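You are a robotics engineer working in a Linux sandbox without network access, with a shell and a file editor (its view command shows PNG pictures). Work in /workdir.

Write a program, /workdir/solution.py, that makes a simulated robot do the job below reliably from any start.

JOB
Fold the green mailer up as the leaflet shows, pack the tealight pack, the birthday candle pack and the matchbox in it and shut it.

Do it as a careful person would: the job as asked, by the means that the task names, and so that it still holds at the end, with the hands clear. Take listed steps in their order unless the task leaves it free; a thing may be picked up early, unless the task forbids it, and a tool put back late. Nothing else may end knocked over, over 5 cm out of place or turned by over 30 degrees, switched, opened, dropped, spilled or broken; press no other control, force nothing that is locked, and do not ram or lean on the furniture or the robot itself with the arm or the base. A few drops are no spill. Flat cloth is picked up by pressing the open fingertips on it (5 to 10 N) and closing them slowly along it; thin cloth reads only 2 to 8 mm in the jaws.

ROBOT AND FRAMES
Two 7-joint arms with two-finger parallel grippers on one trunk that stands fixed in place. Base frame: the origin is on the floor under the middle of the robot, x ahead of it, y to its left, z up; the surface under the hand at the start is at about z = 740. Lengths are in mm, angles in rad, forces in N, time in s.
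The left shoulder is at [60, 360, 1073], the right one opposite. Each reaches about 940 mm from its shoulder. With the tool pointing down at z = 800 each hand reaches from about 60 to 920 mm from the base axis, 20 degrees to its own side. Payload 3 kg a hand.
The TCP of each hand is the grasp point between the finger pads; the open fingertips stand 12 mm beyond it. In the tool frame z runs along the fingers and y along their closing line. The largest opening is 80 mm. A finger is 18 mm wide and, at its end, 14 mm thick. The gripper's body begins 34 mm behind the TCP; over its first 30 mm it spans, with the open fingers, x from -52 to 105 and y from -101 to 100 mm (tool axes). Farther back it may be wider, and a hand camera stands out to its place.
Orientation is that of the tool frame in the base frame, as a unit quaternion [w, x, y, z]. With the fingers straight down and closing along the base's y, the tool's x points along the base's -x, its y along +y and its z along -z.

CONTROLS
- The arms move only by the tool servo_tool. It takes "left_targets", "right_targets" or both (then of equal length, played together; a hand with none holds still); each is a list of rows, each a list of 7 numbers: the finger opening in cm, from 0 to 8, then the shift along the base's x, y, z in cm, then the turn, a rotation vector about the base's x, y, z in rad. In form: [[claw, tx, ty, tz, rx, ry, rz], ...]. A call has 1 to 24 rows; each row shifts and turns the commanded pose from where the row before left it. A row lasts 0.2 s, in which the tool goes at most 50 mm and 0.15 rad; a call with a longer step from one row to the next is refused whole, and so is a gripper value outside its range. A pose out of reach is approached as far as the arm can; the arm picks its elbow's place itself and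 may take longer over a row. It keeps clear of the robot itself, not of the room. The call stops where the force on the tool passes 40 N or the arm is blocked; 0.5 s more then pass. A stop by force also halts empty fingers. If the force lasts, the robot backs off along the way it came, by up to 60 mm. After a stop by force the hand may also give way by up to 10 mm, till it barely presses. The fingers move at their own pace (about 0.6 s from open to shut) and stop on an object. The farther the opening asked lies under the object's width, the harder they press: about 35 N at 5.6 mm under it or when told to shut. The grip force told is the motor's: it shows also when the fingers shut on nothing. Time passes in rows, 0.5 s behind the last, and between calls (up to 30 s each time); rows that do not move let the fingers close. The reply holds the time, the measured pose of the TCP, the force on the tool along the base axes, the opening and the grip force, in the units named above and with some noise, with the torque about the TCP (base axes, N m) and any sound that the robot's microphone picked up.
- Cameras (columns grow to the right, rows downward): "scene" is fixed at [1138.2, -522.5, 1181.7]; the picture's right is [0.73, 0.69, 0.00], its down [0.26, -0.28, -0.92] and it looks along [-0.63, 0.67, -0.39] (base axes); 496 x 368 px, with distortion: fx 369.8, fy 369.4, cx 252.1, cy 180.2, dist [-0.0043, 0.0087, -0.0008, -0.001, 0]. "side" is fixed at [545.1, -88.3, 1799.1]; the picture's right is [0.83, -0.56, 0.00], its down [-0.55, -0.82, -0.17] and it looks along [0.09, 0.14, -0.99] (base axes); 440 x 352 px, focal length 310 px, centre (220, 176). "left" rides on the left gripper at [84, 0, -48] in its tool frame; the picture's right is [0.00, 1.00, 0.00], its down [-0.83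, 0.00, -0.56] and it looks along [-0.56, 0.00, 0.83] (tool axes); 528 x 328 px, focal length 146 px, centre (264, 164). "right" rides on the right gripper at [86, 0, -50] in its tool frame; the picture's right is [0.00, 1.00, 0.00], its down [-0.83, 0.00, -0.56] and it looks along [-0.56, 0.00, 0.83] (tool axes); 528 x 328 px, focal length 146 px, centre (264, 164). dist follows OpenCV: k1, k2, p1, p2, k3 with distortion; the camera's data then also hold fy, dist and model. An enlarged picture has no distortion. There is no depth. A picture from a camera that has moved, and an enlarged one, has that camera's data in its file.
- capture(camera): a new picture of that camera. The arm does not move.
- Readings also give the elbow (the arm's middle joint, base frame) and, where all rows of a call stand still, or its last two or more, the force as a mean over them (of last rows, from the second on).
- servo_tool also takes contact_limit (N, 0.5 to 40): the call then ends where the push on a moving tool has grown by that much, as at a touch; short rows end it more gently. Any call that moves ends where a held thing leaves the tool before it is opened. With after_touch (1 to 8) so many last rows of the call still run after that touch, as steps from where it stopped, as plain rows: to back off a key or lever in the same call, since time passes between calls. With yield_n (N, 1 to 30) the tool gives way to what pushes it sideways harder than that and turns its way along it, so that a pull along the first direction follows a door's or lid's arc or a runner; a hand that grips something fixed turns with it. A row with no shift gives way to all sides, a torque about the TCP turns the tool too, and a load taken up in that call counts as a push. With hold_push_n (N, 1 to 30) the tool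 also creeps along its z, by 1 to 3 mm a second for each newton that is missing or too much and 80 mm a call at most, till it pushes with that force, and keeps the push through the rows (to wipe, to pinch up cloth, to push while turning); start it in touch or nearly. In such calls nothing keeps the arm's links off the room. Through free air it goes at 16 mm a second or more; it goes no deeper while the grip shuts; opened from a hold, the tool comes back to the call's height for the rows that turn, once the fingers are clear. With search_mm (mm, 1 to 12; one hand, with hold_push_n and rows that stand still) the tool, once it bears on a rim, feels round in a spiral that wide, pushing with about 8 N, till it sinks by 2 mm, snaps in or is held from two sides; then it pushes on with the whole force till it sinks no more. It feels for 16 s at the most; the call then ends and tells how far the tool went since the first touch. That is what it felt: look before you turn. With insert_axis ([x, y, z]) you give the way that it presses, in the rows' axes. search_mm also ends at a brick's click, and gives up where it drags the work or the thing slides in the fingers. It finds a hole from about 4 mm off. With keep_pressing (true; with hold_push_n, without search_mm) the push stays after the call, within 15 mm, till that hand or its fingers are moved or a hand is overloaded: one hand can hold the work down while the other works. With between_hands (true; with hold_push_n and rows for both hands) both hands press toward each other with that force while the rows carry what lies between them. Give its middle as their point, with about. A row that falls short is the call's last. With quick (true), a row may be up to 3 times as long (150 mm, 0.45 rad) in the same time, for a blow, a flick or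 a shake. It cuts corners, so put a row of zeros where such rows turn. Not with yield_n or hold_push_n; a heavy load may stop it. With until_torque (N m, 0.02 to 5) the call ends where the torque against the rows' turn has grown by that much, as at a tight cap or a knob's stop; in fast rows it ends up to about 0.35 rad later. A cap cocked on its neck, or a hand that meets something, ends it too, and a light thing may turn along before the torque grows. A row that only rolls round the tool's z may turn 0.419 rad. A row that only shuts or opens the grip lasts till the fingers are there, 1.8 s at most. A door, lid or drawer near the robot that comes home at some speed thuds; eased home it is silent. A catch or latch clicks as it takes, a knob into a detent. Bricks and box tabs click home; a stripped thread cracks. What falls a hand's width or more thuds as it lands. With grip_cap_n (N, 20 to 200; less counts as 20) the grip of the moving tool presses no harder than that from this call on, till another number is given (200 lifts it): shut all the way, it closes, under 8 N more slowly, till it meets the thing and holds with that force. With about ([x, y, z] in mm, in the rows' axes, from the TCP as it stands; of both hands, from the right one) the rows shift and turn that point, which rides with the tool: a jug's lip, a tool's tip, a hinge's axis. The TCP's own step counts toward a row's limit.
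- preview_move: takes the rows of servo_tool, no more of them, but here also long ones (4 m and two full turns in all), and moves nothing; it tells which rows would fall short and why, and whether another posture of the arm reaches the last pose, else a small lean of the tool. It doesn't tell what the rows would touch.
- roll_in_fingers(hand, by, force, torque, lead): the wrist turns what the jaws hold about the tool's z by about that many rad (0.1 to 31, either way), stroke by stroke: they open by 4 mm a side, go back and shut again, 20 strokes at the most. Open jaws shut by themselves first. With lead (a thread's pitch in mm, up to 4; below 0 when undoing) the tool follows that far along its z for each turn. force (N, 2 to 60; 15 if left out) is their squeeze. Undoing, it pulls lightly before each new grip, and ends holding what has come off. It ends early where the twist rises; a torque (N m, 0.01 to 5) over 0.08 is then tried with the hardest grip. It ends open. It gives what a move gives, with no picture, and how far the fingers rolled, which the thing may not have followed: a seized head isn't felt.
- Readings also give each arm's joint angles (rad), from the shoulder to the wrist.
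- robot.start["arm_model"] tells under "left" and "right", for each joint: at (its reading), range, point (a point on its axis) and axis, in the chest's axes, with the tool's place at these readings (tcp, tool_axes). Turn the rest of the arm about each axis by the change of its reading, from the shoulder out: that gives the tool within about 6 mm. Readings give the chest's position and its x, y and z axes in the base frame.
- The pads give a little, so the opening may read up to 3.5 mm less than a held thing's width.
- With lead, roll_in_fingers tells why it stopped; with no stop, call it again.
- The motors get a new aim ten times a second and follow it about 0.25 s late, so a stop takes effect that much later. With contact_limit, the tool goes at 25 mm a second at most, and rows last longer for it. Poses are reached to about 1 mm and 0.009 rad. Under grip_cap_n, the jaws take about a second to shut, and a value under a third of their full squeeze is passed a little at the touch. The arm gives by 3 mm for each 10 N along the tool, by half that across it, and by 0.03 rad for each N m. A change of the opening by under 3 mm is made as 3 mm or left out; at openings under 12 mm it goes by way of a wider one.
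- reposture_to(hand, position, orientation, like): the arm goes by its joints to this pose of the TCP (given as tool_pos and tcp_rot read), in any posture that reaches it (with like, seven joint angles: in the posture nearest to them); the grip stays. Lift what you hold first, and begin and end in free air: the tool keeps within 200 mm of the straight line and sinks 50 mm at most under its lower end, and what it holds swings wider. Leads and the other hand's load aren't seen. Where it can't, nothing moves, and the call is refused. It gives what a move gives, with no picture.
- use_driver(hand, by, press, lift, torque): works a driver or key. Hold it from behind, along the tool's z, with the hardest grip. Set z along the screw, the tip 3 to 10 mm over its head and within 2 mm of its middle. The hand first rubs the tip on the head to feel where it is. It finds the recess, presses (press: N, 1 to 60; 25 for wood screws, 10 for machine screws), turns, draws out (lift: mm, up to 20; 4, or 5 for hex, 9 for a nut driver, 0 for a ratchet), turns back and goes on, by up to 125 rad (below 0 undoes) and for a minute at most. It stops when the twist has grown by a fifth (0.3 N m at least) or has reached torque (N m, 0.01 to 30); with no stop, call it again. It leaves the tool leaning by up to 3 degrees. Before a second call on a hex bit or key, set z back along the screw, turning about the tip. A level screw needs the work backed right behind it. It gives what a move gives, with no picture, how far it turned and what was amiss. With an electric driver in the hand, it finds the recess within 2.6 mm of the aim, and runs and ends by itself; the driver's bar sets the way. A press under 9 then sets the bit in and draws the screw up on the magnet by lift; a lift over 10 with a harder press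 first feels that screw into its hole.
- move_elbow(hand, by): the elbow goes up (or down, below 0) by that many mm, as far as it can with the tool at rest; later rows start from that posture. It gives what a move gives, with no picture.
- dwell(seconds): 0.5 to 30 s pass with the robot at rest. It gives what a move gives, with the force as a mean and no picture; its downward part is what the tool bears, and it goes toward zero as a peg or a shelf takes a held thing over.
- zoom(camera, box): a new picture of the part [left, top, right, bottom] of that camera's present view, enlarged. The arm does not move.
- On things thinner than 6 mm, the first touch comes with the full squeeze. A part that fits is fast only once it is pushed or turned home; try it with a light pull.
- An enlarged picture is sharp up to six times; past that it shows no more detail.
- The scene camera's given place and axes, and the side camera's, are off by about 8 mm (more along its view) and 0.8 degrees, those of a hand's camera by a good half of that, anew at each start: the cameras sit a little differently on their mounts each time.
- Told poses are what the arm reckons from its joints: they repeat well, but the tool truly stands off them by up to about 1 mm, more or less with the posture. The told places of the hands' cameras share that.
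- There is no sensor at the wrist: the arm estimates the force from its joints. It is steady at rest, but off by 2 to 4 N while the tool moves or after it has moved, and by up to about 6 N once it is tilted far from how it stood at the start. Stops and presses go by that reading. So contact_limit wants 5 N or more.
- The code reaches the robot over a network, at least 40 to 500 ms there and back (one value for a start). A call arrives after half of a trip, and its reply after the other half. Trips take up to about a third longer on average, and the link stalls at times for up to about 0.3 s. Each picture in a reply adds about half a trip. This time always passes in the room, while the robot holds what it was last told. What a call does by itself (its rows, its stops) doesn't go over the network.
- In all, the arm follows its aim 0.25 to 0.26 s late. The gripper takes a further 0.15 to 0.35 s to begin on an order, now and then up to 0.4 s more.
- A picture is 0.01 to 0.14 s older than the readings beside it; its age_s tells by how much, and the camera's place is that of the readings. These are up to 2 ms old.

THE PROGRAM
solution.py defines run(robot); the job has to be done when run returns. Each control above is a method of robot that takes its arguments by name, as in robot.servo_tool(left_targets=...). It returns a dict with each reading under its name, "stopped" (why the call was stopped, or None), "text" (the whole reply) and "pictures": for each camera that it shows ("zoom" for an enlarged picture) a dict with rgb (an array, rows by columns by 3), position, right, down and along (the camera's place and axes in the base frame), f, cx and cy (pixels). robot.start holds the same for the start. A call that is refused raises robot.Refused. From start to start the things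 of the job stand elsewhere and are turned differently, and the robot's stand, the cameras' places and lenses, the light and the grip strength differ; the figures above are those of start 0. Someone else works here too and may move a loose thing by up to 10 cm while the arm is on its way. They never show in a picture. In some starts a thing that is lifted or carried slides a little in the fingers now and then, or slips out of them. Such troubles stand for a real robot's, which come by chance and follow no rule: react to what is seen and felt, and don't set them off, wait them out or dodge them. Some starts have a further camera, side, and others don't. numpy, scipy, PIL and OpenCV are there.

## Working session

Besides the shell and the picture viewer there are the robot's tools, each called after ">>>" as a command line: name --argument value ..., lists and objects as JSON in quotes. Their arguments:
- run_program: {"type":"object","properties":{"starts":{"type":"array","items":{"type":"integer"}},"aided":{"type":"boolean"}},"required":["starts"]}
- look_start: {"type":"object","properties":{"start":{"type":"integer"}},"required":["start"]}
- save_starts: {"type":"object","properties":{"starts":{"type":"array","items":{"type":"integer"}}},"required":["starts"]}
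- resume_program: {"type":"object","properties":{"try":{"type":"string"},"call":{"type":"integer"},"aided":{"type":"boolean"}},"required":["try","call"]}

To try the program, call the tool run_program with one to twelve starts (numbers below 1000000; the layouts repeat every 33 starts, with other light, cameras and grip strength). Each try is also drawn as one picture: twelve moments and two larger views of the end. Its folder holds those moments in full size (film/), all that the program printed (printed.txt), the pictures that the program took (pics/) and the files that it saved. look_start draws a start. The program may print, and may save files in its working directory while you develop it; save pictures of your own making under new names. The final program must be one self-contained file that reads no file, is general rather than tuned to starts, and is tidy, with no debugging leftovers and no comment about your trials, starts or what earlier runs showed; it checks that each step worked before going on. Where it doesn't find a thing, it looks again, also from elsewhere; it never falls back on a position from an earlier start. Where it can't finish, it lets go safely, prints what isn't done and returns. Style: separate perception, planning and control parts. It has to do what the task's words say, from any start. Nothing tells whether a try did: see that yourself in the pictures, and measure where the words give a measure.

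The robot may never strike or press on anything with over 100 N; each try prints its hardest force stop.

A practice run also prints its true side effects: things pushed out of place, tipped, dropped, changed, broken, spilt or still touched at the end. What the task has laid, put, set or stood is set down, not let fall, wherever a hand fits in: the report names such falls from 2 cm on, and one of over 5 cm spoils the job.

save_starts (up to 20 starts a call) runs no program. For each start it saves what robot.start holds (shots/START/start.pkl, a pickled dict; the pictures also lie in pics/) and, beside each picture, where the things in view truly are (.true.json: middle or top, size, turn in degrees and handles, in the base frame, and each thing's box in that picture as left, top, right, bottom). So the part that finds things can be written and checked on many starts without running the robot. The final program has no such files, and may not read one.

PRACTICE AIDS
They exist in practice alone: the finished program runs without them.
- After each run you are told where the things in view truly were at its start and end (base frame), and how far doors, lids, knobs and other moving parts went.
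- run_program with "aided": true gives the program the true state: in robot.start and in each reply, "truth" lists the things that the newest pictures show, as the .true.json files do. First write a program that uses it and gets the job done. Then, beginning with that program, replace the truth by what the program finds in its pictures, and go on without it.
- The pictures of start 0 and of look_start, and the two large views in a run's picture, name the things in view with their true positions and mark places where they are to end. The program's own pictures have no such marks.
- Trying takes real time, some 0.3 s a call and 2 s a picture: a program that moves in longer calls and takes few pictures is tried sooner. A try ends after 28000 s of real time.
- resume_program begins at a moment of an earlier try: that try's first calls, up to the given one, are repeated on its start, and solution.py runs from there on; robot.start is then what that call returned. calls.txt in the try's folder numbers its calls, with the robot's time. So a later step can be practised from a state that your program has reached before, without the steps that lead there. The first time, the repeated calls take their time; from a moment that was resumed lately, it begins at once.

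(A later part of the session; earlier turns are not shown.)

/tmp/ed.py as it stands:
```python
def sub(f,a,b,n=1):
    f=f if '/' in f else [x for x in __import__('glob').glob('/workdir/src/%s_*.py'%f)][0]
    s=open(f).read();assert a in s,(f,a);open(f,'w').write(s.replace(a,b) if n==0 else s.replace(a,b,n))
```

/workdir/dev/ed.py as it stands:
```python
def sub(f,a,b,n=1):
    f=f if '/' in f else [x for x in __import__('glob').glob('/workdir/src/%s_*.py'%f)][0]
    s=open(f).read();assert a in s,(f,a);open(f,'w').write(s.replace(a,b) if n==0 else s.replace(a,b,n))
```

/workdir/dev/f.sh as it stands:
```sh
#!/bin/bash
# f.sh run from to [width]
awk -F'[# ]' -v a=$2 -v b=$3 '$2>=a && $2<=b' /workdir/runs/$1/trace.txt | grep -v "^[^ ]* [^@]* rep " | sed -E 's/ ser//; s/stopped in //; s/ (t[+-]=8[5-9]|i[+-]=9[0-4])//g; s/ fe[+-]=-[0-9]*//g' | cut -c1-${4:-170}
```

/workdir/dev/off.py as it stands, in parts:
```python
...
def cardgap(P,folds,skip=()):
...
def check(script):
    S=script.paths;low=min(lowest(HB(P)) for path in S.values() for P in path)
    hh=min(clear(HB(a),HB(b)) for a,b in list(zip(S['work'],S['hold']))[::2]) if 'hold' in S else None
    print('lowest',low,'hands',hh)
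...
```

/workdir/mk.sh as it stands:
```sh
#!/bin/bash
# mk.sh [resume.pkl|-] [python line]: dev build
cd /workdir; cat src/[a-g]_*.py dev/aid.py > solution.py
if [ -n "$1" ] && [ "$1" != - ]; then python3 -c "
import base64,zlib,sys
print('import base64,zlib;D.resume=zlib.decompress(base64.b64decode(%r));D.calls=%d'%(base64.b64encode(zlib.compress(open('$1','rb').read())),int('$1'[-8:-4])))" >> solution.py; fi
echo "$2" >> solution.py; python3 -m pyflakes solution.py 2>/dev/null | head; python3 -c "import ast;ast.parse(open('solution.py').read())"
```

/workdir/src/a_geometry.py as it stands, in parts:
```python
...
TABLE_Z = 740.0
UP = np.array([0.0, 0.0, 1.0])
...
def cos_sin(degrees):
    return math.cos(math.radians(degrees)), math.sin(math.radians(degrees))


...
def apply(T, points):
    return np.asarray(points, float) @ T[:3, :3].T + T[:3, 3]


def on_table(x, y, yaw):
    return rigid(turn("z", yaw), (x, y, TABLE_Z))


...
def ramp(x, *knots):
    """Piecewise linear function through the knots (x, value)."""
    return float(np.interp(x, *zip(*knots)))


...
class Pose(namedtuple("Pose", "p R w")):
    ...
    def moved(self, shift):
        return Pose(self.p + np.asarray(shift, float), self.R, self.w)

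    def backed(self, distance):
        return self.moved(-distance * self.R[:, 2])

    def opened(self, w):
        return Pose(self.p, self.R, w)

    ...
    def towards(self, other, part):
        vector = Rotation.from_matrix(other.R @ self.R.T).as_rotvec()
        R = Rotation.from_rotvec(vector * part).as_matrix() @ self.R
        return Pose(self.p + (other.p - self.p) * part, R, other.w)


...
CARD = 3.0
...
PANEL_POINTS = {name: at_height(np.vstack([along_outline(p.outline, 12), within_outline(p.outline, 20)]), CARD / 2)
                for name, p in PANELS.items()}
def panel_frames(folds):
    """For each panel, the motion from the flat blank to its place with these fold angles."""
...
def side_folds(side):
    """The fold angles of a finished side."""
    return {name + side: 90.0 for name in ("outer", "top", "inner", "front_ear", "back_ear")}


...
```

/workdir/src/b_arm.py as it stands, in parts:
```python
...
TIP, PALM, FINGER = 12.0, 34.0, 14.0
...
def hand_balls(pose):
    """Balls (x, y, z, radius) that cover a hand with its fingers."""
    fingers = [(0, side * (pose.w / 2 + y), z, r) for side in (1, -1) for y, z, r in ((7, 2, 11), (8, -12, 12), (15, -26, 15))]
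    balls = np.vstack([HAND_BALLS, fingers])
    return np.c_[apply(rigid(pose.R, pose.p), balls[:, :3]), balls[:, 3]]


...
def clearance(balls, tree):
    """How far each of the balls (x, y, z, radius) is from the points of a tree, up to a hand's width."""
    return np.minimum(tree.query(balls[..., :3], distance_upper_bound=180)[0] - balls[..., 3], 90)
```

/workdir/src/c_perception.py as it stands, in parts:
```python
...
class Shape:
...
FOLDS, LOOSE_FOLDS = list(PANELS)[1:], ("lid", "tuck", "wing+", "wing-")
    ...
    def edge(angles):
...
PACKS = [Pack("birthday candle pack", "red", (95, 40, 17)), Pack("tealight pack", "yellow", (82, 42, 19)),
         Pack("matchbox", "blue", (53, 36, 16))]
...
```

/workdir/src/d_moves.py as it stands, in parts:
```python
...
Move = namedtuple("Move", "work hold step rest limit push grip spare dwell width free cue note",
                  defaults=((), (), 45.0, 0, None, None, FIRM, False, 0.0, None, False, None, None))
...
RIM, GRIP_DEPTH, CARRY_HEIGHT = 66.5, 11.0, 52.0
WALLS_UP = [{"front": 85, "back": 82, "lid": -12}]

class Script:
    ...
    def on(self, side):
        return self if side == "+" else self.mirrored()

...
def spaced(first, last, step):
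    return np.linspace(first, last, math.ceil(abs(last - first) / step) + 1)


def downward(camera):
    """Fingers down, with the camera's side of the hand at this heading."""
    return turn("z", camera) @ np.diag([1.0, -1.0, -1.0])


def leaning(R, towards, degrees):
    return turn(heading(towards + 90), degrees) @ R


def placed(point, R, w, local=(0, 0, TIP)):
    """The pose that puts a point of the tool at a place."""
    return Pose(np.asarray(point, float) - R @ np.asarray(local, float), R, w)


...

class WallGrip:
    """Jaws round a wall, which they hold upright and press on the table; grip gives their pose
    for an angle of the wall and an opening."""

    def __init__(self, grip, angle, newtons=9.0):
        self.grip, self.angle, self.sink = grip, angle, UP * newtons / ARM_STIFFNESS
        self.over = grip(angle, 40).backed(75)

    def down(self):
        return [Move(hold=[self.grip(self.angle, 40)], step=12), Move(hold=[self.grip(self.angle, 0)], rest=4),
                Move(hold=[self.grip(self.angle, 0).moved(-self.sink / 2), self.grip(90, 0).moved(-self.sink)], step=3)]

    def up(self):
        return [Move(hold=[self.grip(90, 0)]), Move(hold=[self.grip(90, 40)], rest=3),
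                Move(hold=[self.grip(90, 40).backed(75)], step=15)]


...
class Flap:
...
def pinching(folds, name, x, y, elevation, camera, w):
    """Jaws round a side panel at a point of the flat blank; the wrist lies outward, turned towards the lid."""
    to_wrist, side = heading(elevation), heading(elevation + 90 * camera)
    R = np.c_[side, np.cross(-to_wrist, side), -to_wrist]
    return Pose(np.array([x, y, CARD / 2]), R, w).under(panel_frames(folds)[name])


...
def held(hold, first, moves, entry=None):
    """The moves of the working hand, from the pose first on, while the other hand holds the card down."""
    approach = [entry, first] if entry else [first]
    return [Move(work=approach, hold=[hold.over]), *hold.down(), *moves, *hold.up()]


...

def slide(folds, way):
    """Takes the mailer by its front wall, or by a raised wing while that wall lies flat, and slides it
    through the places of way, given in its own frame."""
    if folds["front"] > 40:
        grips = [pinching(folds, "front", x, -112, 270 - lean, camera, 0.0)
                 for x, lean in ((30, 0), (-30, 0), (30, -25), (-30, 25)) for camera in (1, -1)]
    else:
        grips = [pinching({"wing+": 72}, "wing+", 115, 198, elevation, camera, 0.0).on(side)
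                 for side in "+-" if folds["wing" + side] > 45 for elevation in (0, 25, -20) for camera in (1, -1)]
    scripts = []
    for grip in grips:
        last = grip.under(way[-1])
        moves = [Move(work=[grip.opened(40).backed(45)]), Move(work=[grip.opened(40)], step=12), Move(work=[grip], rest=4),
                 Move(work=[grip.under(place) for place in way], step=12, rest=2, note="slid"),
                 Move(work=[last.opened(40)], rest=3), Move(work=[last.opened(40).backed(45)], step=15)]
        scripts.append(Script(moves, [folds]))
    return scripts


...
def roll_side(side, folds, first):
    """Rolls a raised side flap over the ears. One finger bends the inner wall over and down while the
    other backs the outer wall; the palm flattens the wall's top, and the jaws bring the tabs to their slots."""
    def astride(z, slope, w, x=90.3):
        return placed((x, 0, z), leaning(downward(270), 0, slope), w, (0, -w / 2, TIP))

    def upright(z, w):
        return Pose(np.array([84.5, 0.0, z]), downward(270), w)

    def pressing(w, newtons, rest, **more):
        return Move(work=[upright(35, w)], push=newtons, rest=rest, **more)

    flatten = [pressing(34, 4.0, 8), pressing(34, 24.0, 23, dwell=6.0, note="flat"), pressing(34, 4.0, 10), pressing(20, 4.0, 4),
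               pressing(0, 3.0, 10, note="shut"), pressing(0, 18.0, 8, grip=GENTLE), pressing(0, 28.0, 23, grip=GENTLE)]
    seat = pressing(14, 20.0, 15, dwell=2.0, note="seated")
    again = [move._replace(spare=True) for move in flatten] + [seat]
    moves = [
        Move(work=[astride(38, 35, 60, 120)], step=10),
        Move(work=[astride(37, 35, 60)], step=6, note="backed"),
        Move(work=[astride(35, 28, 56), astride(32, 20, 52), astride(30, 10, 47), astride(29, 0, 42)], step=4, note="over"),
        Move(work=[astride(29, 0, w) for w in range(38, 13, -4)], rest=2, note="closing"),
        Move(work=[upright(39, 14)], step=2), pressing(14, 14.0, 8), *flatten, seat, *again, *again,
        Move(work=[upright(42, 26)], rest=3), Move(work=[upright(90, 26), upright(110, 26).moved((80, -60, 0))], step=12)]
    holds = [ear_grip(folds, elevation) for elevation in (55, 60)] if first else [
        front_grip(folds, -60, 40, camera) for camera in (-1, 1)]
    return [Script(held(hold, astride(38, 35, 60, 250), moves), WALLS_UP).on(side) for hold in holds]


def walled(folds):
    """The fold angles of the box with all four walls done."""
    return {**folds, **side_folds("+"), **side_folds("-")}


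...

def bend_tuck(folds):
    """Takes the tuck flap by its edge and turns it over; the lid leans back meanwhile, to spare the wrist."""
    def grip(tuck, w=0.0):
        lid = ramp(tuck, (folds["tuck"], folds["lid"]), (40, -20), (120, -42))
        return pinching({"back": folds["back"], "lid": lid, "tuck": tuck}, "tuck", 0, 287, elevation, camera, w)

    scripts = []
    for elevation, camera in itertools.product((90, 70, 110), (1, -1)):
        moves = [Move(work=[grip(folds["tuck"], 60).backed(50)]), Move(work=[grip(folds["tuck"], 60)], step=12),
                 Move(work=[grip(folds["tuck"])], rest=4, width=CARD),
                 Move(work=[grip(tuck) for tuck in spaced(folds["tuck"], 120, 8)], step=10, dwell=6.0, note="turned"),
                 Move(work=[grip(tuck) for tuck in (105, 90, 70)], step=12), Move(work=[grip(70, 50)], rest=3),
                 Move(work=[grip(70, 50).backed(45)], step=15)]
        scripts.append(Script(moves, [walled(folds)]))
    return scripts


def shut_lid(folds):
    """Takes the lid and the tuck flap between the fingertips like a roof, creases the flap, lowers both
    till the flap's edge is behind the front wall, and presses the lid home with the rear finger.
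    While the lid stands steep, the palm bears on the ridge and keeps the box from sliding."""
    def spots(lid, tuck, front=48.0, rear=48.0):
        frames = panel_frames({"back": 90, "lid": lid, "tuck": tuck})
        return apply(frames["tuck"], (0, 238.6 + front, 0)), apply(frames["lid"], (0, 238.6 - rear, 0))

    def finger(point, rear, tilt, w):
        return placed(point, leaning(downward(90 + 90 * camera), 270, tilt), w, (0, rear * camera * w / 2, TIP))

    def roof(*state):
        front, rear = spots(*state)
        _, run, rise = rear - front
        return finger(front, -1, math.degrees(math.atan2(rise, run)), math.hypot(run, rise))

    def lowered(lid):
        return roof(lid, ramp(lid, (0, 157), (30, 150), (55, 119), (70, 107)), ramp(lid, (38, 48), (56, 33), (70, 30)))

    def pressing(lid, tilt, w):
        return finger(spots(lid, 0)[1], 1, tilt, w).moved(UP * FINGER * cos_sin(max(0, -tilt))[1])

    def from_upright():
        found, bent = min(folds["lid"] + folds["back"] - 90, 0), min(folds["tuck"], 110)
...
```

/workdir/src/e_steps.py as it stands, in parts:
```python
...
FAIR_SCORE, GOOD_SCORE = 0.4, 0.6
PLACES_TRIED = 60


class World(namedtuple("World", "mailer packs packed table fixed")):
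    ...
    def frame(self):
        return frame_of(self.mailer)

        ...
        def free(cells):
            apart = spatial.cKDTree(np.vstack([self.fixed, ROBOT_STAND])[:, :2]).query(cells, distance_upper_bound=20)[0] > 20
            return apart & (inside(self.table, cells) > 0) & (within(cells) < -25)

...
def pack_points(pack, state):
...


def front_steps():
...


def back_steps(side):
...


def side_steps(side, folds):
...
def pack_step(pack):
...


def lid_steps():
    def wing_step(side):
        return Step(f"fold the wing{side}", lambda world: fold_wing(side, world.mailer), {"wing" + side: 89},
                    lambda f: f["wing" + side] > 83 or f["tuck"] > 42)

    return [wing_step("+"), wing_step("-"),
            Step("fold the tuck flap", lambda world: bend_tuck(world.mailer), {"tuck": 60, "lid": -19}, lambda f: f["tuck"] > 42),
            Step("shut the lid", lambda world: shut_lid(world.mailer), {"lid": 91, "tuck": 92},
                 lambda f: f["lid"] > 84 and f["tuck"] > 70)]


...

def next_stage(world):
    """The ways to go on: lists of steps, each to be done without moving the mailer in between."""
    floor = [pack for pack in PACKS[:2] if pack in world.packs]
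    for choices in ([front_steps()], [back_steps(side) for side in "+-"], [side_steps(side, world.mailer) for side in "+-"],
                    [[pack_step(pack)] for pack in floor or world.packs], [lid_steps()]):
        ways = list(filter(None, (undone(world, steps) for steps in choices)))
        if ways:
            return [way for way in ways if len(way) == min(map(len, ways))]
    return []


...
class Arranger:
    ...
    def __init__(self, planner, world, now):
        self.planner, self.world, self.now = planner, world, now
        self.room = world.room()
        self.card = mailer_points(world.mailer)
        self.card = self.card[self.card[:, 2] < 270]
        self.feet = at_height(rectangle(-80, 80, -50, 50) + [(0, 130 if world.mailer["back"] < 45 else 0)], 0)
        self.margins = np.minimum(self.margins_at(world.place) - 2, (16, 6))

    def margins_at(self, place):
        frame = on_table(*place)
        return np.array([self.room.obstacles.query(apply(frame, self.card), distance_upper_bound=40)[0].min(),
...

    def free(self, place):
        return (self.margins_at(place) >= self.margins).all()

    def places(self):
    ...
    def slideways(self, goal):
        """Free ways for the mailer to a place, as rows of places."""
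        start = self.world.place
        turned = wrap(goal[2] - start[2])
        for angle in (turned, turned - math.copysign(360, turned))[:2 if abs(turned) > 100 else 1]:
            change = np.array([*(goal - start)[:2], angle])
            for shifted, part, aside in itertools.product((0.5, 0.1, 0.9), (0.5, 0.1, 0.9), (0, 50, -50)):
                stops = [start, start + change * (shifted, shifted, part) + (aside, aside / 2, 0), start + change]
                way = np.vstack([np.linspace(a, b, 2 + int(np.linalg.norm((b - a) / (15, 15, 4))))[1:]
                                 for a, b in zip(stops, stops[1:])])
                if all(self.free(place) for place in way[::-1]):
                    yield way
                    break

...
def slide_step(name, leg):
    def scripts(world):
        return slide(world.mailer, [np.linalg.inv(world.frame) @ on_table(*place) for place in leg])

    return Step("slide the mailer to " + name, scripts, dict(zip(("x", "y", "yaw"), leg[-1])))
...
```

```bash
cd /workdir && sed -n 1,183p src/e_planner.py
```

```text
# --------------------------------------------------------- planning: the arms

PASSING_GAP = 45.0
JOINT_STRIDE = np.array([0.9, 0.9, 1.2, 0.9, 1.6, 1.4, 2.8])
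SIDESTEPS = np.array([(0.35, -0.1, 0, 0, 0, 0, 0), (-0.35, -0.1, 0, 0, 0, 0, 0), (0, -0.5, 0, 0, 0, 0, 0)])
Plan = namedtuple("Plan", "script hands postures score route")
Room = namedtuple("Room", "table obstacles")


class Planner:
    """Chooses among the variants of a step, and finds the hands, postures and routes for it."""

    def __init__(self, arms):
        self.arms = arms
        self.parks = {hand: self.park_postures(hand) for hand in HANDS}
        self.refused = {hand: [] for hand in HANDS}

    def park_postures(self, hand):
        arm = self.arms[hand]
        outward = -arm.sign * arm.axis[0][2]
        return [np.array([outward * swing, lean, 0, elbow, 0, math.pi - elbow - lean, -0.8])
                for swing, lean, elbow in ((0.35, -0.6, 2.2), (0.0, -0.9, 2.2), (0.9, -0.4, 2.0))]

    def tracks(self, hand, path, card, obstacles):
        """The joint paths on which this arm can follow the poses, best first, with their scores."""
        arm, other = self.arms[hand], self.arms[other_hand(hand)]
        q = arm.postures(path[len(path) // 2])
        for pose in path[len(path) // 2::-1]:
            if len(q):
                q, reached = arm.solve(q, pose, 4)
                q = q[reached]
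        history = np.zeros((len(q), 0, 7))
        for pose in path:
            if len(q):
                q, reached = arm.solve(q, pose, 4)
                keep = reached & (arm.freedom(q) > 0.06)
                q, history = q[keep], np.concatenate([history, q[:, None]], 1)[keep]
        if not len(q):
            return None
        balls = arm.balls(history[:, ::2].reshape(-1, 7)).reshape(len(q), -1, len(arm.link), 3)
        links = (arm.link >= 2) & (arm.link < 6)
        covers = np.concatenate([balls[:, :, links], np.zeros(balls[:, :, links, :1].shape) + arm.radius[links, None]], 3)
        room = np.minimum.reduce([
            (covers[..., 2] - covers[..., 3]).min((1, 2)) - TABLE_Z - 20,
            arm.own_gap(balls).min(1) + 15,
            gap(balls, arm.radius, other.centre[other.link == 0], other.radius[other.link == 0]).min(1) - 38,
            clearance(covers, card).min((1, 2)) + 10,
            clearance(covers, obstacles).min((1, 2))])
        speed = np.abs(np.diff(history, axis=1)).max((1, 2))
        score = np.minimum.reduce([arm.freedom(history).min(1) / 0.3, room / 30, (0.9 - speed) / 0.5])
        order = np.argsort(-score)[:12]
        return history[order], balls[order], score[order]

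    def assess(self, script, frame, room, hands, now):
        """The best plan for a script with this hand for each role, or None."""
        card, found = spatial.cKDTree(apply(frame, script.card)), {}
        for role, path in script.paths.items():
            found[role] = self.tracks(hands[role], [pose.under(frame) for pose in path], card, room.obstacles)
            if found[role] is None:
                return None
        roles = list(found)
        score = found[roles[0]][2]
        effort = [np.abs(found[role][0][:, 0] - now[hands[role]]).max(1) + np.abs(found[role][0][:, 0, 2]) for role in roles]
        if len(roles) == 2:
            a, b = (found[role] for role in roles)
            arm_a, arm_b = (self.arms[hands[role]] for role in roles)
            apart = np.array([self.arms_gap(arm_a, one, arm_b, b[1]).min(1) for one in a[1]])
            score = np.minimum(np.minimum(score[:, None], b[2]), (apart - 10) / 30)
            effort = [effort[0][:, None] + effort[1]]
        merit = np.minimum(score, 1.0) + 0.05 * np.minimum(score, 2.0) - 0.015 * effort[0]
        best = np.unravel_index(np.argmax(merit), merit.shape)
        postures = {hands[role]: found[role][0][i] for role, i in zip(roles, best)}
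        return Plan(script, hands, postures, float(merit[best]) - script.penalty, None)

    @staticmethod
    def arms_gap(arm_a, balls_a, arm_b, balls_b):
        """Least distance of the arms; the scripts themselves keep the two grippers apart."""
        links_a, links_b = arm_a.link < 6, arm_b.link < 6
        return np.minimum(gap(balls_a[..., links_a, :], arm_a.radius[links_a], balls_b, arm_b.radius),
                          gap(balls_a, arm_a.radius, balls_b[..., links_b, :], arm_b.radius[links_b]))

    @staticmethod
    def fits(script, frame, room):
        """Whether the hands keep off all that they should, and the table bears what they press."""
        balls = np.c_[apply(frame, script.balls[:, :3]), script.balls[:, 3]]
        return (clearance(balls, room.obstacles).min() > 2 and script.misses_card
                and inside(room.table, apply(frame, script.pressed)).min() > 8)

    def choose(self, scripts, frame, room, now, enough=0.9):
        """The best plan among the scripts and both ways of sharing the roles, or None."""
        best = None
        for script in scripts:
            if not self.fits(script, frame, room):
                continue
            plans = [self.assess(script, frame, room, dict(zip(("work", "hold"), order)), now) for order in (HANDS, HANDS[::-1])]
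            for plan in sorted(filter(None, plans), key=lambda plan: -plan.score):
                if plan.score > (best.score if best else 0.0):
                    route = self.route(now, self.first_postures(plan.postures, now))
                    best = best if route is None else plan._replace(route=route)
            if best and best.score > enough:
                break
        return best

    def hop(self, hand, origin, target, other_q):
        """Postures that lead from one to another over all that is on the table and past the other arm, or None."""
        arm, other = self.arms[hand], self.arms[other_hand(hand)]
        moving = arm.link >= 3

        def heights(balls):
            return (balls[:, moving, 2] - arm.radius[moving]).min(1) - TABLE_Z

        if np.abs(target - origin).max() < 0.02:
            return []
        fewest = math.ceil((np.abs(target - origin) / JOINT_STRIDE).max()) + 1
        for count in (fewest, fewest + 1, fewest + 4):
            stops = np.linspace(origin, target, count)
            for _ in range(4):
                stops[1:-1, 3] -= np.maximum(CRUISE + 20 - heights(arm.balls(stops))[1:-1], 0) / 450
            balls = arm.balls(np.vstack([np.linspace(a, b, 8) for a, b in zip(stops, stops[1:])]))
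            checks = ((heights(balls), CRUISE - 25), (arm.own_gap(balls), 0),
                      (gap(balls, arm.radius, other.balls(other_q), other.radius), PASSING_GAP))
            free = [values.min() > min(wanted, values[0] - 3, values[-1] - 3) for values, wanted in checks]
            if free[0]:
                taken = all(np.abs(stops[1:] - q).max(1).min() > 0.15 for q in self.refused[hand])
                return list(stops[1:]) if all(free) and taken and arm.freedom(stops[1:]).min() > 0.02 else None
        return None

    def route(self, now, goal):
        """Joint moves, one arm at a time, from the postures now to the goal's, or None."""
        stops = {hand: [now[hand], goal[hand]] + self.parks[hand] for hand in HANDS}
        route = self.search(stops)
        if route is None:
            route = self.search({hand: stops[hand] + [q + d for q in stops[hand][:2] for d in SIDESTEPS] for hand in HANDS})
        return route

    def search(self, stops):
        """A way through each arm's stops, from the first to the second."""
        ways = {(0, 0): []}
        queue = [(0, 0)]
        for state in queue:
            if (1, 1) in ways:
                return ways[1, 1]
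            for k, hand in enumerate(HANDS):
                other_q = stops[HANDS[1 - k]][state[1 - k]]
                for i, q in enumerate(stops[hand]):
                    after = (i, state[1]) if k == 0 else (state[0], i)
                    if after in ways or not self.apart(hand, q, other_q, after == (1, 1)):
                        continue
                    hop = self.hop(hand, stops[hand][state[k]], q, other_q)
                    if hop is not None:
                        ways[after] = ways[state] + [(hand, q) for q in hop]
                        queue.append(after)
        return None

    def apart(self, hand, q, other_q, planned):
        arm, other = self.arms[hand], self.arms[other_hand(hand)]
        return planned or gap(arm.balls(q), arm.radius, other.balls(other_q), other.radius)[0] > PASSING_GAP

    def first_postures(self, postures, now):
        """Where both arms begin, for joint paths of one or both; an arm without a part rests out of the way."""
        goal = {hand: path[0] for hand, path in postures.items()}
        for hand, busy in (HANDS, HANDS[::-1]):
            if hand not in postures:
                arm, balls = self.arms[hand], self.arms[busy].balls(postures[busy])
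                choices = [now[hand]] + self.parks[hand]
                gaps = [gap(balls, self.arms[busy].radius, arm.balls(q), arm.radius).min() for q in choices]
                goal[hand] = choices[int(np.argmax(np.minimum(gaps, 80)))]
        return goal

    def vantage(self, hand, target, bearing, tilt, now):
        """A route to where this hand's camera looks down on a target, or None."""
        arm = self.arms[hand]
        R = leaning(downward(bearing + 180), bearing + 180, tilt)
        pose = cruising(Pose(np.zeros(3), R, 80.0)).moved(UP * 15)
        back = (pose.p[2] + 50) * math.tan(math.radians(22 + tilt)) - 84
        q = arm.postures(pose.moved((*target[:2], TABLE_Z) - heading(bearing) * back))
        q = q[(arm.freedom(q) > 0.15) & (arm.own_gap(arm.balls(q)) > 0)]
        if not len(q):
            return None
        q = q[np.argmin(np.abs(q - now[hand]).max(1) + np.abs(q[:, 2]))]
        return self.route(now, self.first_postures({hand: q[None]}, now))
```

```bash
cd /workdir && cat > /tmp/e1.py <<'EOF'
exec(open('/workdir/dev/ed.py').read())
sub('d','''        self.over = grip(angle, 40).backed(75)
''','''        self.over = grip(angle, 40).backed(30).moved(UP * 15)
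''')
sub('d','''                Move(hold=[self.grip(90, 40).backed(75)], step=15)]''','''                Move(hold=[self.grip(90, 40).backed(30).moved(UP * 15)], step=15)]''')
sub('d','''class WallGrip:''','''class RimPress(Press):
    """Both open fingertips pressing on the outer edge of the finished side wall of negative x."""

    def __init__(self, lean, newtons=15.0):
        self.touching = placed((-88.3, 0, RIM + 1.4), leaning(downward(180), 180, lean), 70.0, (-5, 0, TIP))
        self.over = self.touching.moved((-25, 0, 20))
        self.newtons = newtons


class WallGrip:''')
sub('d','''Move(work=[upright(42, 26)], rest=3), Move(work=[upright(90, 26), upright(110, 26).moved((80, -60, 0))], step=12)]''',
'''Move(work=[upright(42, 26)], rest=3), Move(work=[upright(92, 26)], step=12),
        Move(work=[upright(110, 26).moved((80, -60, 0))], step=20)]''')
sub('d','''def slide(folds, way):
    """Takes the mailer by its front wall, or by a raised wing while that wall lies flat, and slides it
    through the places of way, given in its own frame."""
    if folds["front"] > 40:
        grips = [pinching(folds, "front", x, -112, 270 - lean, camera, 0.0)
                 for x, lean in ((30, 0), (-30, 0), (30, -25), (-30, 25)) for camera in (1, -1)]
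''','''def slide(folds, way, load):
    """Takes the mailer by its front wall, or by a raised wing while that wall lies flat, and slides it
    through the places of way. These, and the points load on what is packed, are given in its own frame."""
    if folds["front"] > 40:
        frames = panel_frames(folds)
        near = spatial.cKDTree(np.vstack(load + [apply(frames[name], PANEL_POINTS[name]) for name in LID_PANELS]))
        grips = [pinching(folds, "front", x, -100, 270 - lean, camera, 0.0)
                 for x, lean in ((30, 0), (-30, 0), (30, -25), (-30, 25)) for camera in (1, -1)]
        grips = [grip for grip in grips if clearance(hand_balls(grip.opened(40)), near).min() > 1]
''')
sub('d','''WALLS_UP = [''','''LID_PANELS = ("lid", "wing+", "wing-", "tuck")
WALLS_UP = [''')
sub('src/e_steps.py','''        return slide(world.mailer, [np.linalg.inv(world.frame) @ on_table(*place) for place in leg])
''','''        load = [pack_points(pack, there) - UP * TABLE_Z for pack, there in world.packed.items()]
        return slide(world.mailer, [np.linalg.inv(world.frame) @ on_table(*place) for place in leg], load)
''')
sub('src/e_steps.py','''        self.margins = np.minimum(self.margins_at(world.place) - 2, (16, 6))

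    def margins_at(self, place):
''','''        self.margins = np.minimum(self.margins_at(world.place) - 2, MARGINS)

    def margins_at(self, place):
        """The mailer's distance from other things and from the table's edge."""
''')
sub('src/e_steps.py','''    def free(self, place):
        return (self.margins_at(place) >= self.margins).all()
''','''    def free(self, place, margins=MARGINS):
        return (self.margins_at(place) >= margins).all()

    def passable(self, way):
        """Whether a way is free; where it begins close to a thing, it has to part from it at once."""
        return all(self.free(way[i], (max(self.margins[0], min(4 * i, 11)), self.margins[1])) for i in reversed(range(len(way))))
''')
sub('src/e_steps.py','''if all(self.free(place) for place in way[::-1]):''','''if self.passable(way):''')
sub('src/e_steps.py','''PLACES_TRIED = 60
''','''PLACES_TRIED = 60
MARGINS = (16.0, 6.0)
''')
sub('src/e_steps.py','''    floor = [pack for pack in PACKS[:2] if pack in world.packs]
    for choices in ([front_steps()], [back_steps(side) for side in "+-"], [side_steps(side, world.mailer) for side in "+-"],
                    [[pack_step(pack)] for pack in floor or world.packs], [lid_steps()]):
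''','''    folds = world.mailer
    floor = [pack for pack in PACKS[:2] if pack in world.packs]
    # A wing that stands up is in the way of the working hand, so its side is left to the last.
    free_sides = [side for side in "+-" if folds["wing" + side] < 30 or is_begun(folds, side)]
    for choices in ([front_steps()], [back_steps(side) for side in "+-"],
                    [side_steps(side, folds) for side in free_sides], [side_steps(side, folds) for side in "+-"],
                    [[pack_step(pack)] for pack in floor or world.packs], [lid_steps()]):
''')
sub('src/e_steps.py','''def next_stage(world):''','''def is_begun(folds, side):
    return any(step.done(folds) for step in side_steps(side, folds))


def next_stage(world):''')
sub('src/e_steps.py','f["lid"] > 84 and','f["lid"] > 80 and')
# lid with a holder
s=open('/workdir/src/d_moves.py').read()
i=s.index('def bend_tuck')
s=s[:i]+'''def bend_tuck(folds):
    """Takes the tuck flap by its edge and turns it over; the lid leans back meanwhile, to spare the wrist."""
    def grip(tuck, w=0.0):
        lid = ramp(tuck, (folds["tuck"], folds["lid"]), (40, -20), (120, -42))
        return pinching({"back": folds["back"], "lid": lid, "tuck": tuck}, "tuck", 0, 287, elevation, -1, w)

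    scripts = []
    for elevation, lean, side in itertools.product((90, 75), (45, 52), "+-"):
        moves = [Move(work=[grip(folds["tuck"], 60)], step=12), Move(work=[grip(folds["tuck"])], rest=4, width=CARD),
                 Move(work=[grip(tuck) for tuck in spaced(folds["tuck"], 120, 8)], step=10, dwell=6.0, note="turned"),
                 Move(work=[grip(tuck) for tuck in (105, 90, 70)], step=12), Move(work=[grip(70, 50)], rest=3),
                 Move(work=[grip(70, 50).backed(45)], step=15)]
        scripts.append(Script(held(RimPress(lean), grip(folds["tuck"], 60).backed(50), moves), [walled(folds)]).on(side))
    return scripts


def shut_lid(folds):
    """Takes the lid and the tuck flap between the fingertips like a roof, creases the flap, lowers both
    till the flap's edge is behind the front wall, and presses the lid home with the rear finger."""
    def spots(lid, tuck, front=48.0, rear=48.0):
        frames = panel_frames({"back": 90, "lid": lid, "tuck": tuck})
        return apply(frames["tuck"], (0, 238.6 + front, 0)), apply(frames["lid"], (0, 238.6 - rear, 0))

    def finger(point, rear, tilt, w):
        return placed(point, leaning(downward(0), 270, tilt), w, (0, -rear * w / 2, TIP))

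    def roof(*state):
        front, rear = spots(*state)
        _, run, rise = rear - front
        return finger(front, -1, math.degrees(math.atan2(rise, run)), math.hypot(run, rise))

    def lowered(lid):
        return roof(lid, ramp(lid, (0, 157), (30, 150), (55, 119), (70, 107)), ramp(lid, (38, 48), (56, 33), (70, 30)))

    def pressing(lid, tilt, w):
        return finger(spots(lid, 0)[1], 1, tilt, w).moved(UP * FINGER * cos_sin(max(0, -tilt))[1])

    def from_upright():
        found, bent = min(folds["lid"] + folds["back"] - 90, 0), min(folds["tuck"], 110)
        creasing = max(found, -14)

        def bending(tuck):
            """The front finger on the flap: by its outer edge while the flap rises, then by its inner edge."""
            lid = ramp(tuck, (bent, found), (145, creasing))
            outer = FINGER if lid + tuck < 90 else 0.0
            point = spots(lid, tuck, ramp(tuck, (105, 33), (145, 40)) + outer)[0] + (0, outer, 0)
            return finger(point, -1, ramp(tuck, (125, 0), (145, creasing)), ramp(tuck, (125, 72), (145, 50)))

        down = [bending(tuck) for tuck in spaced(bent - 20, 145, 7)]
        crease = [roof(creasing, *state) for state in ((147, 40, 34), (152, 41, 37), (158, 42, 40), (158, 48.5, 47))]
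        return down[0].moved(UP * 25), [
            Move(work=down, step=6, note="down"), Move(work=crease, step=3, rest=2, dwell=6.0, note="creased"),
            Move(work=[lowered(lid) for lid in spaced(creasing + 3, 38, 3)], step=6, note="38"),
            Move(work=[lowered(lid) for lid in spaced(38, 56, 3)], step=5, note="56")]

    def from_half_open():
        lid = min(folds["lid"], 56)
        astride = roof(folds["lid"], folds["tuck"], ramp(lid, (38, 48), (56, 33)))
        return astride.opened(80).backed(45), [
            Move(work=[astride.opened(80)], step=8),
            Move(work=[astride.opened(w) for w in spaced(80, astride.w, 5)] + [astride.towards(lowered(lid), 0.5)], step=4),
            Move(work=[lowered(lid) for lid in spaced(lid, 56, 3)], step=4, rest=2)]

    shut = pressing(90, 0, 22)
    tucking = [Move(work=[lowered(lid) for lid in spaced(56, 70, 2)], step=3, limit=15.0, note="in"),
               Move(work=[pressing(70, 16, w) for w in spaced(lowered(70).w, 66, 4)], step=4, rest=2),
               Move(work=[pressing(lid, ramp(lid, (70, 16), (76, 0), (88, -16)), 66) for lid in spaced(70, 88, 2)],
                    step=4, limit=20.0, note="low"),
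               Move(work=[pressing(88, -16, w) for w in spaced(66, 22, 4)], step=4, rest=2),
               Move(work=[pressing(88, tilt, 22) for tilt in spaced(-16, 0, 4)], step=4)]
    homing = [Move(work=[shut], push=16.0, rest=12), Move(work=[shut], push=29.0, rest=15, dwell=6.0, note="shut"),
              Move(work=[shut.moved(UP * 2), shut.moved(UP * 12)], step=2), Move(work=[shut.moved(UP * 40)], step=10)]
    if folds["lid"] > 66:
        first, moves = shut.moved(UP * 65), [Move(work=[shut.moved(UP * 3)], step=3, limit=20.0)]
    else:
        first, moves = from_half_open() if folds["lid"] > 20 else from_upright()
        moves += tucking
    return [Script(held(RimPress(lean), first, moves + homing), [walled(folds)]).on(side) for lean in (45, 52) for side in "+-"]
'''
open('/workdir/src/d_moves.py','w').write(s)
EOF
python /tmp/e1.py && cat > /tmp/t.py <<'EOF'
exec(open('/workdir/dev/off.py').read())
f={**dict.fromkeys(FOLDS,0.),**side_folds('+'),**side_folds('-'),'front':90,'back':90,'lid':-11,'wing+':88,'wing-':88}
for s in bend_tuck(f)[::2]: check(s); 
print(cardgap(RimPress(45).touching,f),cardgap(RimPress(52).touching,f))
g={**f,'tuck':65,'lid':-19}
for s in shut_lid(g)[::2]: check(s)
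s=bend_tuck(f)[0];print([m.work[-1].R[:,0].round(1) for m in s.moves[:1]])
for lid in(0,20,40,60,80): print(lid,[c for c in cardgap(RimPress(45).touching,{**f,'lid':lid,'tuck':100,'wing-':84}) if c[1] not in('outer-','top-','inner-')])
EOF
OMP_NUM_THREADS=1 python /tmp/t.py
```

```text
lowest (27.6, 'cam') hands (13.5, 'nose2', 'blk')
lowest (14.5, 'cam') hands (18.9, 'nose2', 'blk')
lowest (27.6, 'cam') hands (45.0, 'nose2', 'blk')
lowest (14.5, 'cam') hands (51.5, 'nose2', 'blk')
[(-0.4, 'outer-', 'tip-'), (-0.4, 'top-', 'tip-'), (4.3, 'back_ear-', 'tip+')] [(-0.6, 'outer-', 'tip+'), (-0.6, 'top-', 'tip+'), (4.2, 'back_ear-', 'tip+')]
lowest (27.6, 'cam') hands (29.7, 'nose', 'nose2')
lowest (14.5, 'cam') hands (37.4, 'nose', 'blk')
[array([1., 0., 0.])]
0 [(4.1, 'wing-', 'blk')]
20 [(4.3, 'back_ear-', 'tip+')]
40 [(4.3, 'back_ear-', 'tip+')]
60 [(2.2, 'wing-', 'tip-')]
80 [(4.3, 'back_ear-', 'tip+')]
```

```bash
cd /workdir && python - <<'EOF'
exec(open('/workdir/dev/ed.py').read())
sub('d','itertools.product((90, 75), (45, 52), "+-")','itertools.product((82, 68), (45, 52), "+-")')
EOF
./mk.sh runs/098_start12/w_0713.pkl "D.loud=True"
```

```text
(no output)
```

>>> resume_program --try "runs/098_start12" --call 713 --aided true

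```text
start 12: the program ran to its end; ended at 1253 s after 178 calls; force stops 0; side effects: none; picture: runs/103_start12/film.png
truly, at the start (base frame, mm): green mailer middle [474.0, 53.0, 741.0], turned -48.0 degrees; tealight pack middle [685.0, -155.0, 749.0], turned -35.0 degrees; green mailer inside top [477.0, 56.0, 743.0], turned -48.0 degrees; birthday candle pack middle [821.0, -38.0, 748.0], turned -87.0 degrees; matchbox middle [796.0, -203.0, 748.0], turned 54.0 degrees; green mailer lid middle [609.0, 175.0, 741.0], turned to -0.0 degrees (shut 90.0, open 0.0); green mailer tuck flap middle [673.0, 232.0, 741.0], turned to -0.0 degrees (shut 90.0, open 0.0); green mailer left lid wing middle [542.0, 250.0, 741.0], turned to 0.0 degrees (shut 90.0, open 0.0); green mailer back wall middle [542.0, 115.0, 741.0], turned to -0.0 degrees (shut 90.0, open 0.0); green mailer right lid wing middle [677.0, 100.0, 741.0], turned to 0.0 degrees (shut 90.0, open 0.0); green mailer left back ear middle [467.0, 196.0, 741.0], turned to 0.0 degrees (shut 90.0, open 0.0); green mailer right back ear middle [616.0, 31.0, 741.0], turned to 0.0 degrees (shut 90.0, open 0.0); mailer leaflet middle [859.0, 304.0, 873.0], turned -47.0 degrees; green mailer left outer wall middle [393.0, 143.0, 741.0], turned to -0.0 degrees (shut 90.0, open 0.0); green mailer right outer wall middle [555.0, -37.0, 741.0], turned to -0.0 degrees (shut 90.0, open 0.0); green mailer left wall top middle [369.0, 170.0, 741.0], turned to 0.0 degrees (shut 90.0, open 0.0)
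truly, at the end (base frame, mm): green mailer middle [554.0, 93.0, 741.0], turned -85.0 degrees; tealight pack middle [562.0, 69.0, 752.0], turned -175.0 degrees; green mailer inside top [558.0, 94.0, 743.0], turned -85.0 degrees; birthday candle pack middle [557.0, 118.0, 751.0], turned -175.0 degrees; matchbox middle [555.0, 68.0, 770.0], turned 5.0 degrees; green mailer lid middle [556.0, 93.0, 821.0], turned to 74.8 degrees (shut 90.0, open 0.0); green mailer tuck flap middle [499.0, 89.0, 806.0], turned to 101.1 degrees (shut 90.0, open 0.0); green mailer left wall top middle [547.0, 178.0, 807.0], turned to 87.6 degrees (shut 90.0, open 0.0); green mailer right wall top middle [561.0, 8.0, 807.0], turned to 87.6 degrees (shut 90.0, open 0.0); green mailer right lid wing middle [556.0, 16.0, 797.0], turned to 89.4 degrees (shut 90.0, open 0.0); green mailer left lid wing middle [543.0, 170.0, 797.0], turned to 88.8 degrees (shut 90.0, open 0.0); green mailer front wall middle [495.0, 88.0, 774.0], turned to 89.4 degrees (shut 90.0, open 0.0); green mailer back wall middle [612.0, 98.0, 774.0], turned to 91.0 degrees (shut 90.0, open 0.0); green mailer left inner wall middle [547.0, 174.0, 775.0], turned to 91.8 degrees (shut 90.0, open 0.0); green mailer right inner wall middle [560.0, 12.0, 775.0], turned to 91.7 degrees (shut 90.0, open 0.0); green mailer right outer wall middle [561.0, 5.0, 774.0], turned to 89.6 degrees (shut 90.0, open 0.0)
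truly, parts that move: green mailer lid turns from 90 (shut) to 0 (open) degrees: -0 at the start, -37.9 to 91.5 on the way, 74.8 at the end; green mailer tuck flap turns from 90 (shut) to 0 (open) degrees: -0 at the start, -10.8 to 157.8 on the way, 101.1 at the end; green mailer left lid wing turns from 90 (shut) to 0 (open) degrees: 0 at the start, 0 to 142.4 on the way, 88.8 at the end; green mailer back wall turns from 90 (shut) to 0 (open) degrees: -0 at the start, -0 to 104.7 on the way, 91 at the end; green mailer right lid wing turns from 90 (shut) to 0 (open) degrees: 0 at the start, -0.1 to 152.3 on the way, 89.4 at the end; green mailer left back ear turns from 90 (shut) to 0 (open) degrees: 0 at the start, -7.4 to 132.9 on the way, 89.5 at the end; green mailer right back ear turns from 90 (shut) to 0 (open) degrees: 0 at the start, -1.1 to 133.1 on the way, 89.5 at the end; green mailer left outer wall turns from 90 (shut) to 0 (open) degrees: -0 at the start, -0 to 90.4 on the way, 89.6 at the end
#717 tuck flap l0.9 ok0.64 e0,-0,0 lid=-17/-19 tuck=68
#742 shut lid l1.0 ok0.68 e-0,0,-0 lid=77 tuck=98 w-=80/89
#775 shut lid r1.0 ok0.64 e0,-0,0 lid=74 w-=81/89
#801 shut lid r1.0 ok0.67 e0,-1,-0 lid=75 tuck=100 w-=82/89
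#823 shut lid r1.0 ok0.66 e0,-1,-0 lid=75
#845 shut lid r1.0 ok0.67 e0,-1,-0 lid=77
#868 shut lid r1.0 ok0.67 e0,-1,-0 lid=75
Stopped: could not shut the lid. Still to do: shut the lid.
```

```bash
cd /workdir && dev/f.sh 103_start12 717 800 170 | cut -d' ' -f1,4- | head -50; grep -n "shut lid" runs/098_start11/trace.txt | tail -16 | cut -d' ' -f1,4- | cut -c1-150
```

```text
#721 lid=-11 w-=85 @-0.4,-0.2,-0.0,z0
#722 lid=-11 w-=85 @-0.5,-0.3,-0.1,z0 r(125,-0,91.8)w70.2 f(-2,-1,-1)
#727 lid=-11 w-=85 @-0.5,-0.3,-0.1,z0 r(101,-0,76.3)w70.2 f(-1,-1,0)
#728 lid=-11 w-=85 @-0.5,-0.3,-0.1,z0 r(101,1,71.0)w70.2 f(1,-2,10)
#729 lid=-11 w-=85 @-0.5,-0.3,-0.1,z0 l(0,91,226.5)w59.5 f(-3,-3,3) r(101,1,70.3)w70.2 f(1,-2,9)
#730 lid=-11 w-=85 @-0.5,-0.3,-0.1,z0 l(0,91,226.3)w2.9 f(-3,-3,3) r(101,1,70.3)w70.2 f(1,-2,8)
#731 turned B=87 lid=-38 tuck=118 w-=85 @-2.3,1.6,-0.5,z1 l(-0,91,163.1)w2.9 f(0,-3,3) r(101,1,69.0)w70.2 f(0,-1,4)
#732 dwe turned B=87 lid=-38 tuck=119 w-=85 @-2.3,1.6,-0.5,z1 l(-0,91,163.0)w2.9 f(1,-3,3) r(101,0,68.9)w70.2 f(0,-1,4)
#733 lid=-28 tuck=70 w-=85 @-2.6,1.4,-0.7,z1 l(-0,85,203.8)w2.9 f(-3,0,3) r(101,0,68.3)w70.1 f(0,-1,3)
#734 lid=-20 tuck=68 w-=85 @-3.1,1.8,-1.0,z0 l(-0,85,203.8)w49.8 f(1,1,1) r(101,0,68.2)w70.1 f(1,-2,4)
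#735 lid=-19 tuck=68 w-=85 @-3.6,1.8,-1.0,z0 l(-7,55,237.1)w49.8 f(-0,1,-0) r(101,0,68.2)w70.1 f(1,-2,4)
#736 lid=-19 tuck=68 w-=85 @-3.6,1.8,-1.0,z0 l(-6,56,236.9)w49.8 f(-0,1,-0) r(100,-1,75.0)w70.2 f(-1,-1,1)
#737 lid=-19 tuck=68 w-=85 @-3.6,1.8,-1.0,z0 l(-6,56,236.9)w49.8 f(-0,1,-0) r(126,-0,92.4)w70.2 f(-0,-0,1)
#738 lid=-19 tuck=68 w-=85 @-3.7,1.6,-0.8,z0
#745 lid=-19 tuck=68 w-=85 @-0.2,0.2,-0.2,z0
#746 lid=-19 tuck=68 w-=85 @-0.2,0.2,-0.2,z0 r(125,0,93.0)w70.2 f(-0,-3,-0)
#751 lid=-19 tuck=68 w-=85 @-0.2,0.2,-0.2,z0 r(101,0,77.2)w70.2 f(-0,-2,-1)
#752 lid=-19 tuck=68 w-=85 @-0.2,0.2,-0.2,z0 r(101,1,71.2)w70.1 f(1,-2,9)
#753 down lid=-15 tuck=134 w-=85 @-0.5,0.2,-0.3,z0 l(-0,85,168.8)w57.4 f(-3,-1,4) r(101,1,70.9)w70.1 f(1,-2,10)
#754 down lid=-18 tuck=139 w-=85 @-0.5,0.2,-0.3,z0 l(-0,82,159.0)w50.6 f(-2,-1,4) r(101,1,70.8)w70.1 f(1,-2,9)
#755 creased lid=-15 tuck=158 w-=85 @-0.5,0.2,-0.3,z0 l(0,71,146.9)w21.3 f(-4,-1,4) r(101,1,70.8)w70.1 f(1,-2,9)
#756 dwe creased lid=-15 tuck=158 w-=85 @-0.5,0.2,-0.3,z0 l(0,71,146.9)w21.3 f(-4,-1,4) r(101,1,70.8)w70.1 f(1,-2,9)
#757 38 lid=36 tuck=141 w-=87 @-1.0,-0.8,0.4,z0 l(-0,-3,125.4)w35.4 f(-0,1,3) r(101,1,70.6)w70.1 f(1,-2,8)
#758 56 lid=53 tuck=124 w-=88 @-2.4,-2.0,0.7,z0 l(-0,-20,113.1)w45.1 f(-4,-1,3) r(101,0,70.4)w70.2 f(-0,-2,7)
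#759 in lid=66 tuck=120 @-4.3,-5.6,1.3,z0 l(0,-31,95.2)w50.2 f(-3,1,6) r(101,0,69.3)w70.1 f(-0,-1,5)
#760 lid=65 tuck=105 @-5.7,-7.5,1.7,z0 l(-0,-38,93.2)w65.8 f(-3,0,6) r(101,-0,67.8)w70.2 f(0,-2,0)
#761 low lid=83 tuck=96 @-5.8,-9.8,1.8,z0 l(1,-36,96.5)w65.4 f(-4,-2,5) r(100,0,68.1)w70.2 f(-0,-1,0)
#762 lid=86 tuck=94 @-6.4,-7.4,1.5,z0 l(0,-15,88.4)w21.4 f(-4,-1,3) r(101,0,68.1)w70.2 f(-0,-1,0)
#763 lid=88 tuck=93 @-5.3,-6.1,1.4,z0 l(1,-19,81.7)w21.9 f(-3,-0,1) r(101,0,68.0)w70.2 f(-0,-0,0)
#764 lid=92 tuck=93 @-6.0,-5.5,1.7,z0 l(1,-18,77.3)w21.1 f(-2,-3,16) r(101,-0,68.2)w70.2 f(-0,-0,0)
#765 shut lid=92 tuck=93 @-5.8,-5.5,1.7,z0 l(1,-18,76.9)w20.6 f(-6,-7,28) r(100,-0,68.1)w70.2 f(-0,-0,0)
#766 dwe shut lid=92 tuck=93 @-5.5,-5.5,1.7,z0 l(1,-18,76.9)w20.8 f(-5,-6,28) r(100,-0,68.1)w70.1 f(-0,-0,0)
#767 tuck=93 @-7.3,-6.0,1.4,z0 l(-1,-20,81.4)w21.8 f(-3,-0,3) r(100,-0,67.8)w70.2 f(-0,-0,-0)
#768 lid=76 tuck=100 @-7.3,-6.0,1.4,z0 l(-1,-19,108.5)w21.8 f(-2,-1,3) r(100,0,67.7)w70.2 f(-0,-0,-0)
#769 lid=76 tuck=100 @-7.3,-6.0,1.4,z0 l(-0,-19,108.3)w21.8 f(-2,-1,3) r(100,-0,75.9)w70.2 f(-0,-1,-0)
#770 lid=76 tuck=100 @-7.3,-6.0,1.4,z0 l(-1,-19,108.3)w21.8 f(-2,-0,3) r(125,1,92.7)w70.2 f(-1,-1,-2)
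#771 lid=76 tuck=100 @-7.3,-6.0,1.4,z0
#781 lid=76 tuck=100 @0.3,0.2,0.1,z0
#782 lid=76 tuck=100 @0.3,0.2,0.1,z0 l(-125,-1,92.7)w69.6 f(-2,-1,1) r(-0,-19,145.1)w22.1 f(-1,-1,-1)
#787 lid=76 tuck=100 @0.3,0.2,0.1,z0 l(-100,-1,77.5)w69.6 f(-4,-2,0) r(0,-19,144.9)w22.1 f(-1,-1,-0)
#788 lid=76 tuck=100 @0.3,0.5,0.2,z0 l(-101,0,71.9)w69.4 f(-4,-2,12) r(-0,-19,144.9)w22.1 f(-1,-1,-1)
#789 lid=88 tuck=93 @0.3,0.5,0.2,z0 l(-100,0,71.4)w69.4 f(-4,-1,10) r(-0,-19,81.5)w22.2 f(-1,-1,-0)
#790 lid=92 tuck=93 @0.3,0.5,0.2,z0 l(-100,0,71.4)w69.4 f(-4,-1,10) r(-0,-18,76.5)w21.4 f(4,-4,15)
#791 shut lid=92 tuck=93 @0.3,0.5,0.2,z0 l(-101,0,71.4)w69.4 f(-4,-0,9) r(-0,-18,76.1)w20.6 f(9,-9,29)
#792 dwe shut lid=92 tuck=93 @0.4,0.8,0.2,z0 l(-101,0,71.4)w69.4 f(-4,0,9) r(-0,-18,76.1)w20.6 f(8,-9,29)
#793 tuck=94 @0.4,0.8,0.2,z0 l(-101,0,71.3)w69.4 f(-4,-1,10) r(0,-20,77.8)w22.2 f(0,1,0)
#794 tuck=94 @0.4,0.8,0.2,z0 l(-101,0,71.3)w69.4 f(-4,-1,10) r(0,-19,105.5)w22.1 f(1,1,-1)
#795 lid=74 tuck=101 @2.1,0.3,-0.0,z0 l(-100,-1,75.6)w69.6 f(-2,-1,-0) r(0,-20,105.9)w22.1 f(2,0,-1)
#796 lid=74 tuck=101 @2.1,0.3,-0.0,z0 l(-125,-0,92.5)w69.6 f(-3,-0,0) r(0,-20,105.9)w22.1 f(2,1,-0)
#797 lid=74 tuck=101 @2.0,0.4,-0.2,z0
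384:#724 ser lid=-14 tuck=136 t+=88 t-=88 i-=92 w-=84 @0.2,3.7,-0.8,z1 l(-0,82,159.7)w49.8 f(-1,-1,3)
385:#725 ser lid=-12 tuck=157 t+=88 t-=88 i-=92 w-=84 @1.0,1.9,-0.0,z0 l(0,71,146.9)w21.3 f(-1,1,0)
386:#726 dwe lid=-12 tuck=157 t+=88 t-=88 i-=92 w-=84 @1.0,1.9,-0.0,z0 l(-0,71,146.9)w21.3 f(-1,0,-0)
387:#727 ser lid=27 tuck=144 t+=88 t-=88 i-=92 w-=84 @1.5,-9.0,0.2,z0 l(1,-2,131.8)w34.2 f(-1,1,14)
388:#728 ser lid=44 tuck=134 t+=88 t-=94 i-=86 w-=88 @1.6,-14.4,-0.1,z0 l(0,-21,115.5)w44.2 f(-1,0,4)
389:#729 ser in lid=61 tuck=131 t+=88 t-=94 i-=86 w-=88 @2.1,-16.5,0.4,z0 l(0,-31,95.7)w49.8 f(1,1,2)
390:#730 ser lid=60 tuck=114 t+=88 t-=94 i-=86 w-=88 @3.3,-18.0,0.1,z0 l(1,-38,93.7)w66.1 f(0,1,0)
391:#731 ser low lid=70 tuck=104 t+=88 t-=94 i-=86 @3.3,-19.9,0.3,z2 l(1,-34,103.6)w67.5 f(-5,-4,15)
392:#732 ser lid=85 tuck=95 t+=88 t-=94 i-=86 @1.7,-1.1,0.0,z0 l(0,-15,89.1)w21.6 f(-1,-2,2)
393:#733 ser lid=87 tuck=94 t+=88 t-=94 i-=86 @1.7,-0.8,0.1,z0 l(-0,-19,82.4)w21.8 f(-2,-0,1)
394:#734 ser lid=92 tuck=93 t+=88 t-=94 i-=86 @2.0,-0.4,0.4,z0 l(1,-18,76.1)w21.3 f(-6,-5,15)
395:#735 ser shut lid=92 tuck=93 t+=88 t-=94 i-=86 @2.0,-0.4,0.4,z0 l(1,-18,75.8)w20.7 f(-10,-11,31)
396:#736 dwe shut lid=92 tuck=93 t+=88 t-=94 i-=86 @2.0,-0.2,0.5,z0 l(1,-18,75.7)w20.7 f(-9,-10,30)
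397:#737 ser tuck=93 t+=88 t-=94 i-=86 @1.8,0.2,0.1,z0 l(-1,-19,78.0)w21.8 f(-0,1,-2)
398:#738 ser tuck=93 t+=88 t-=94 i-=86 @1.8,0.2,0.1,z0 l(-0,-19,107.1)w21.8 f(-0,-2,-4)
399:#739 ser tuck=93 t+=88 t-=94 i-=86 @1.8,0.2,0.1,z0
```

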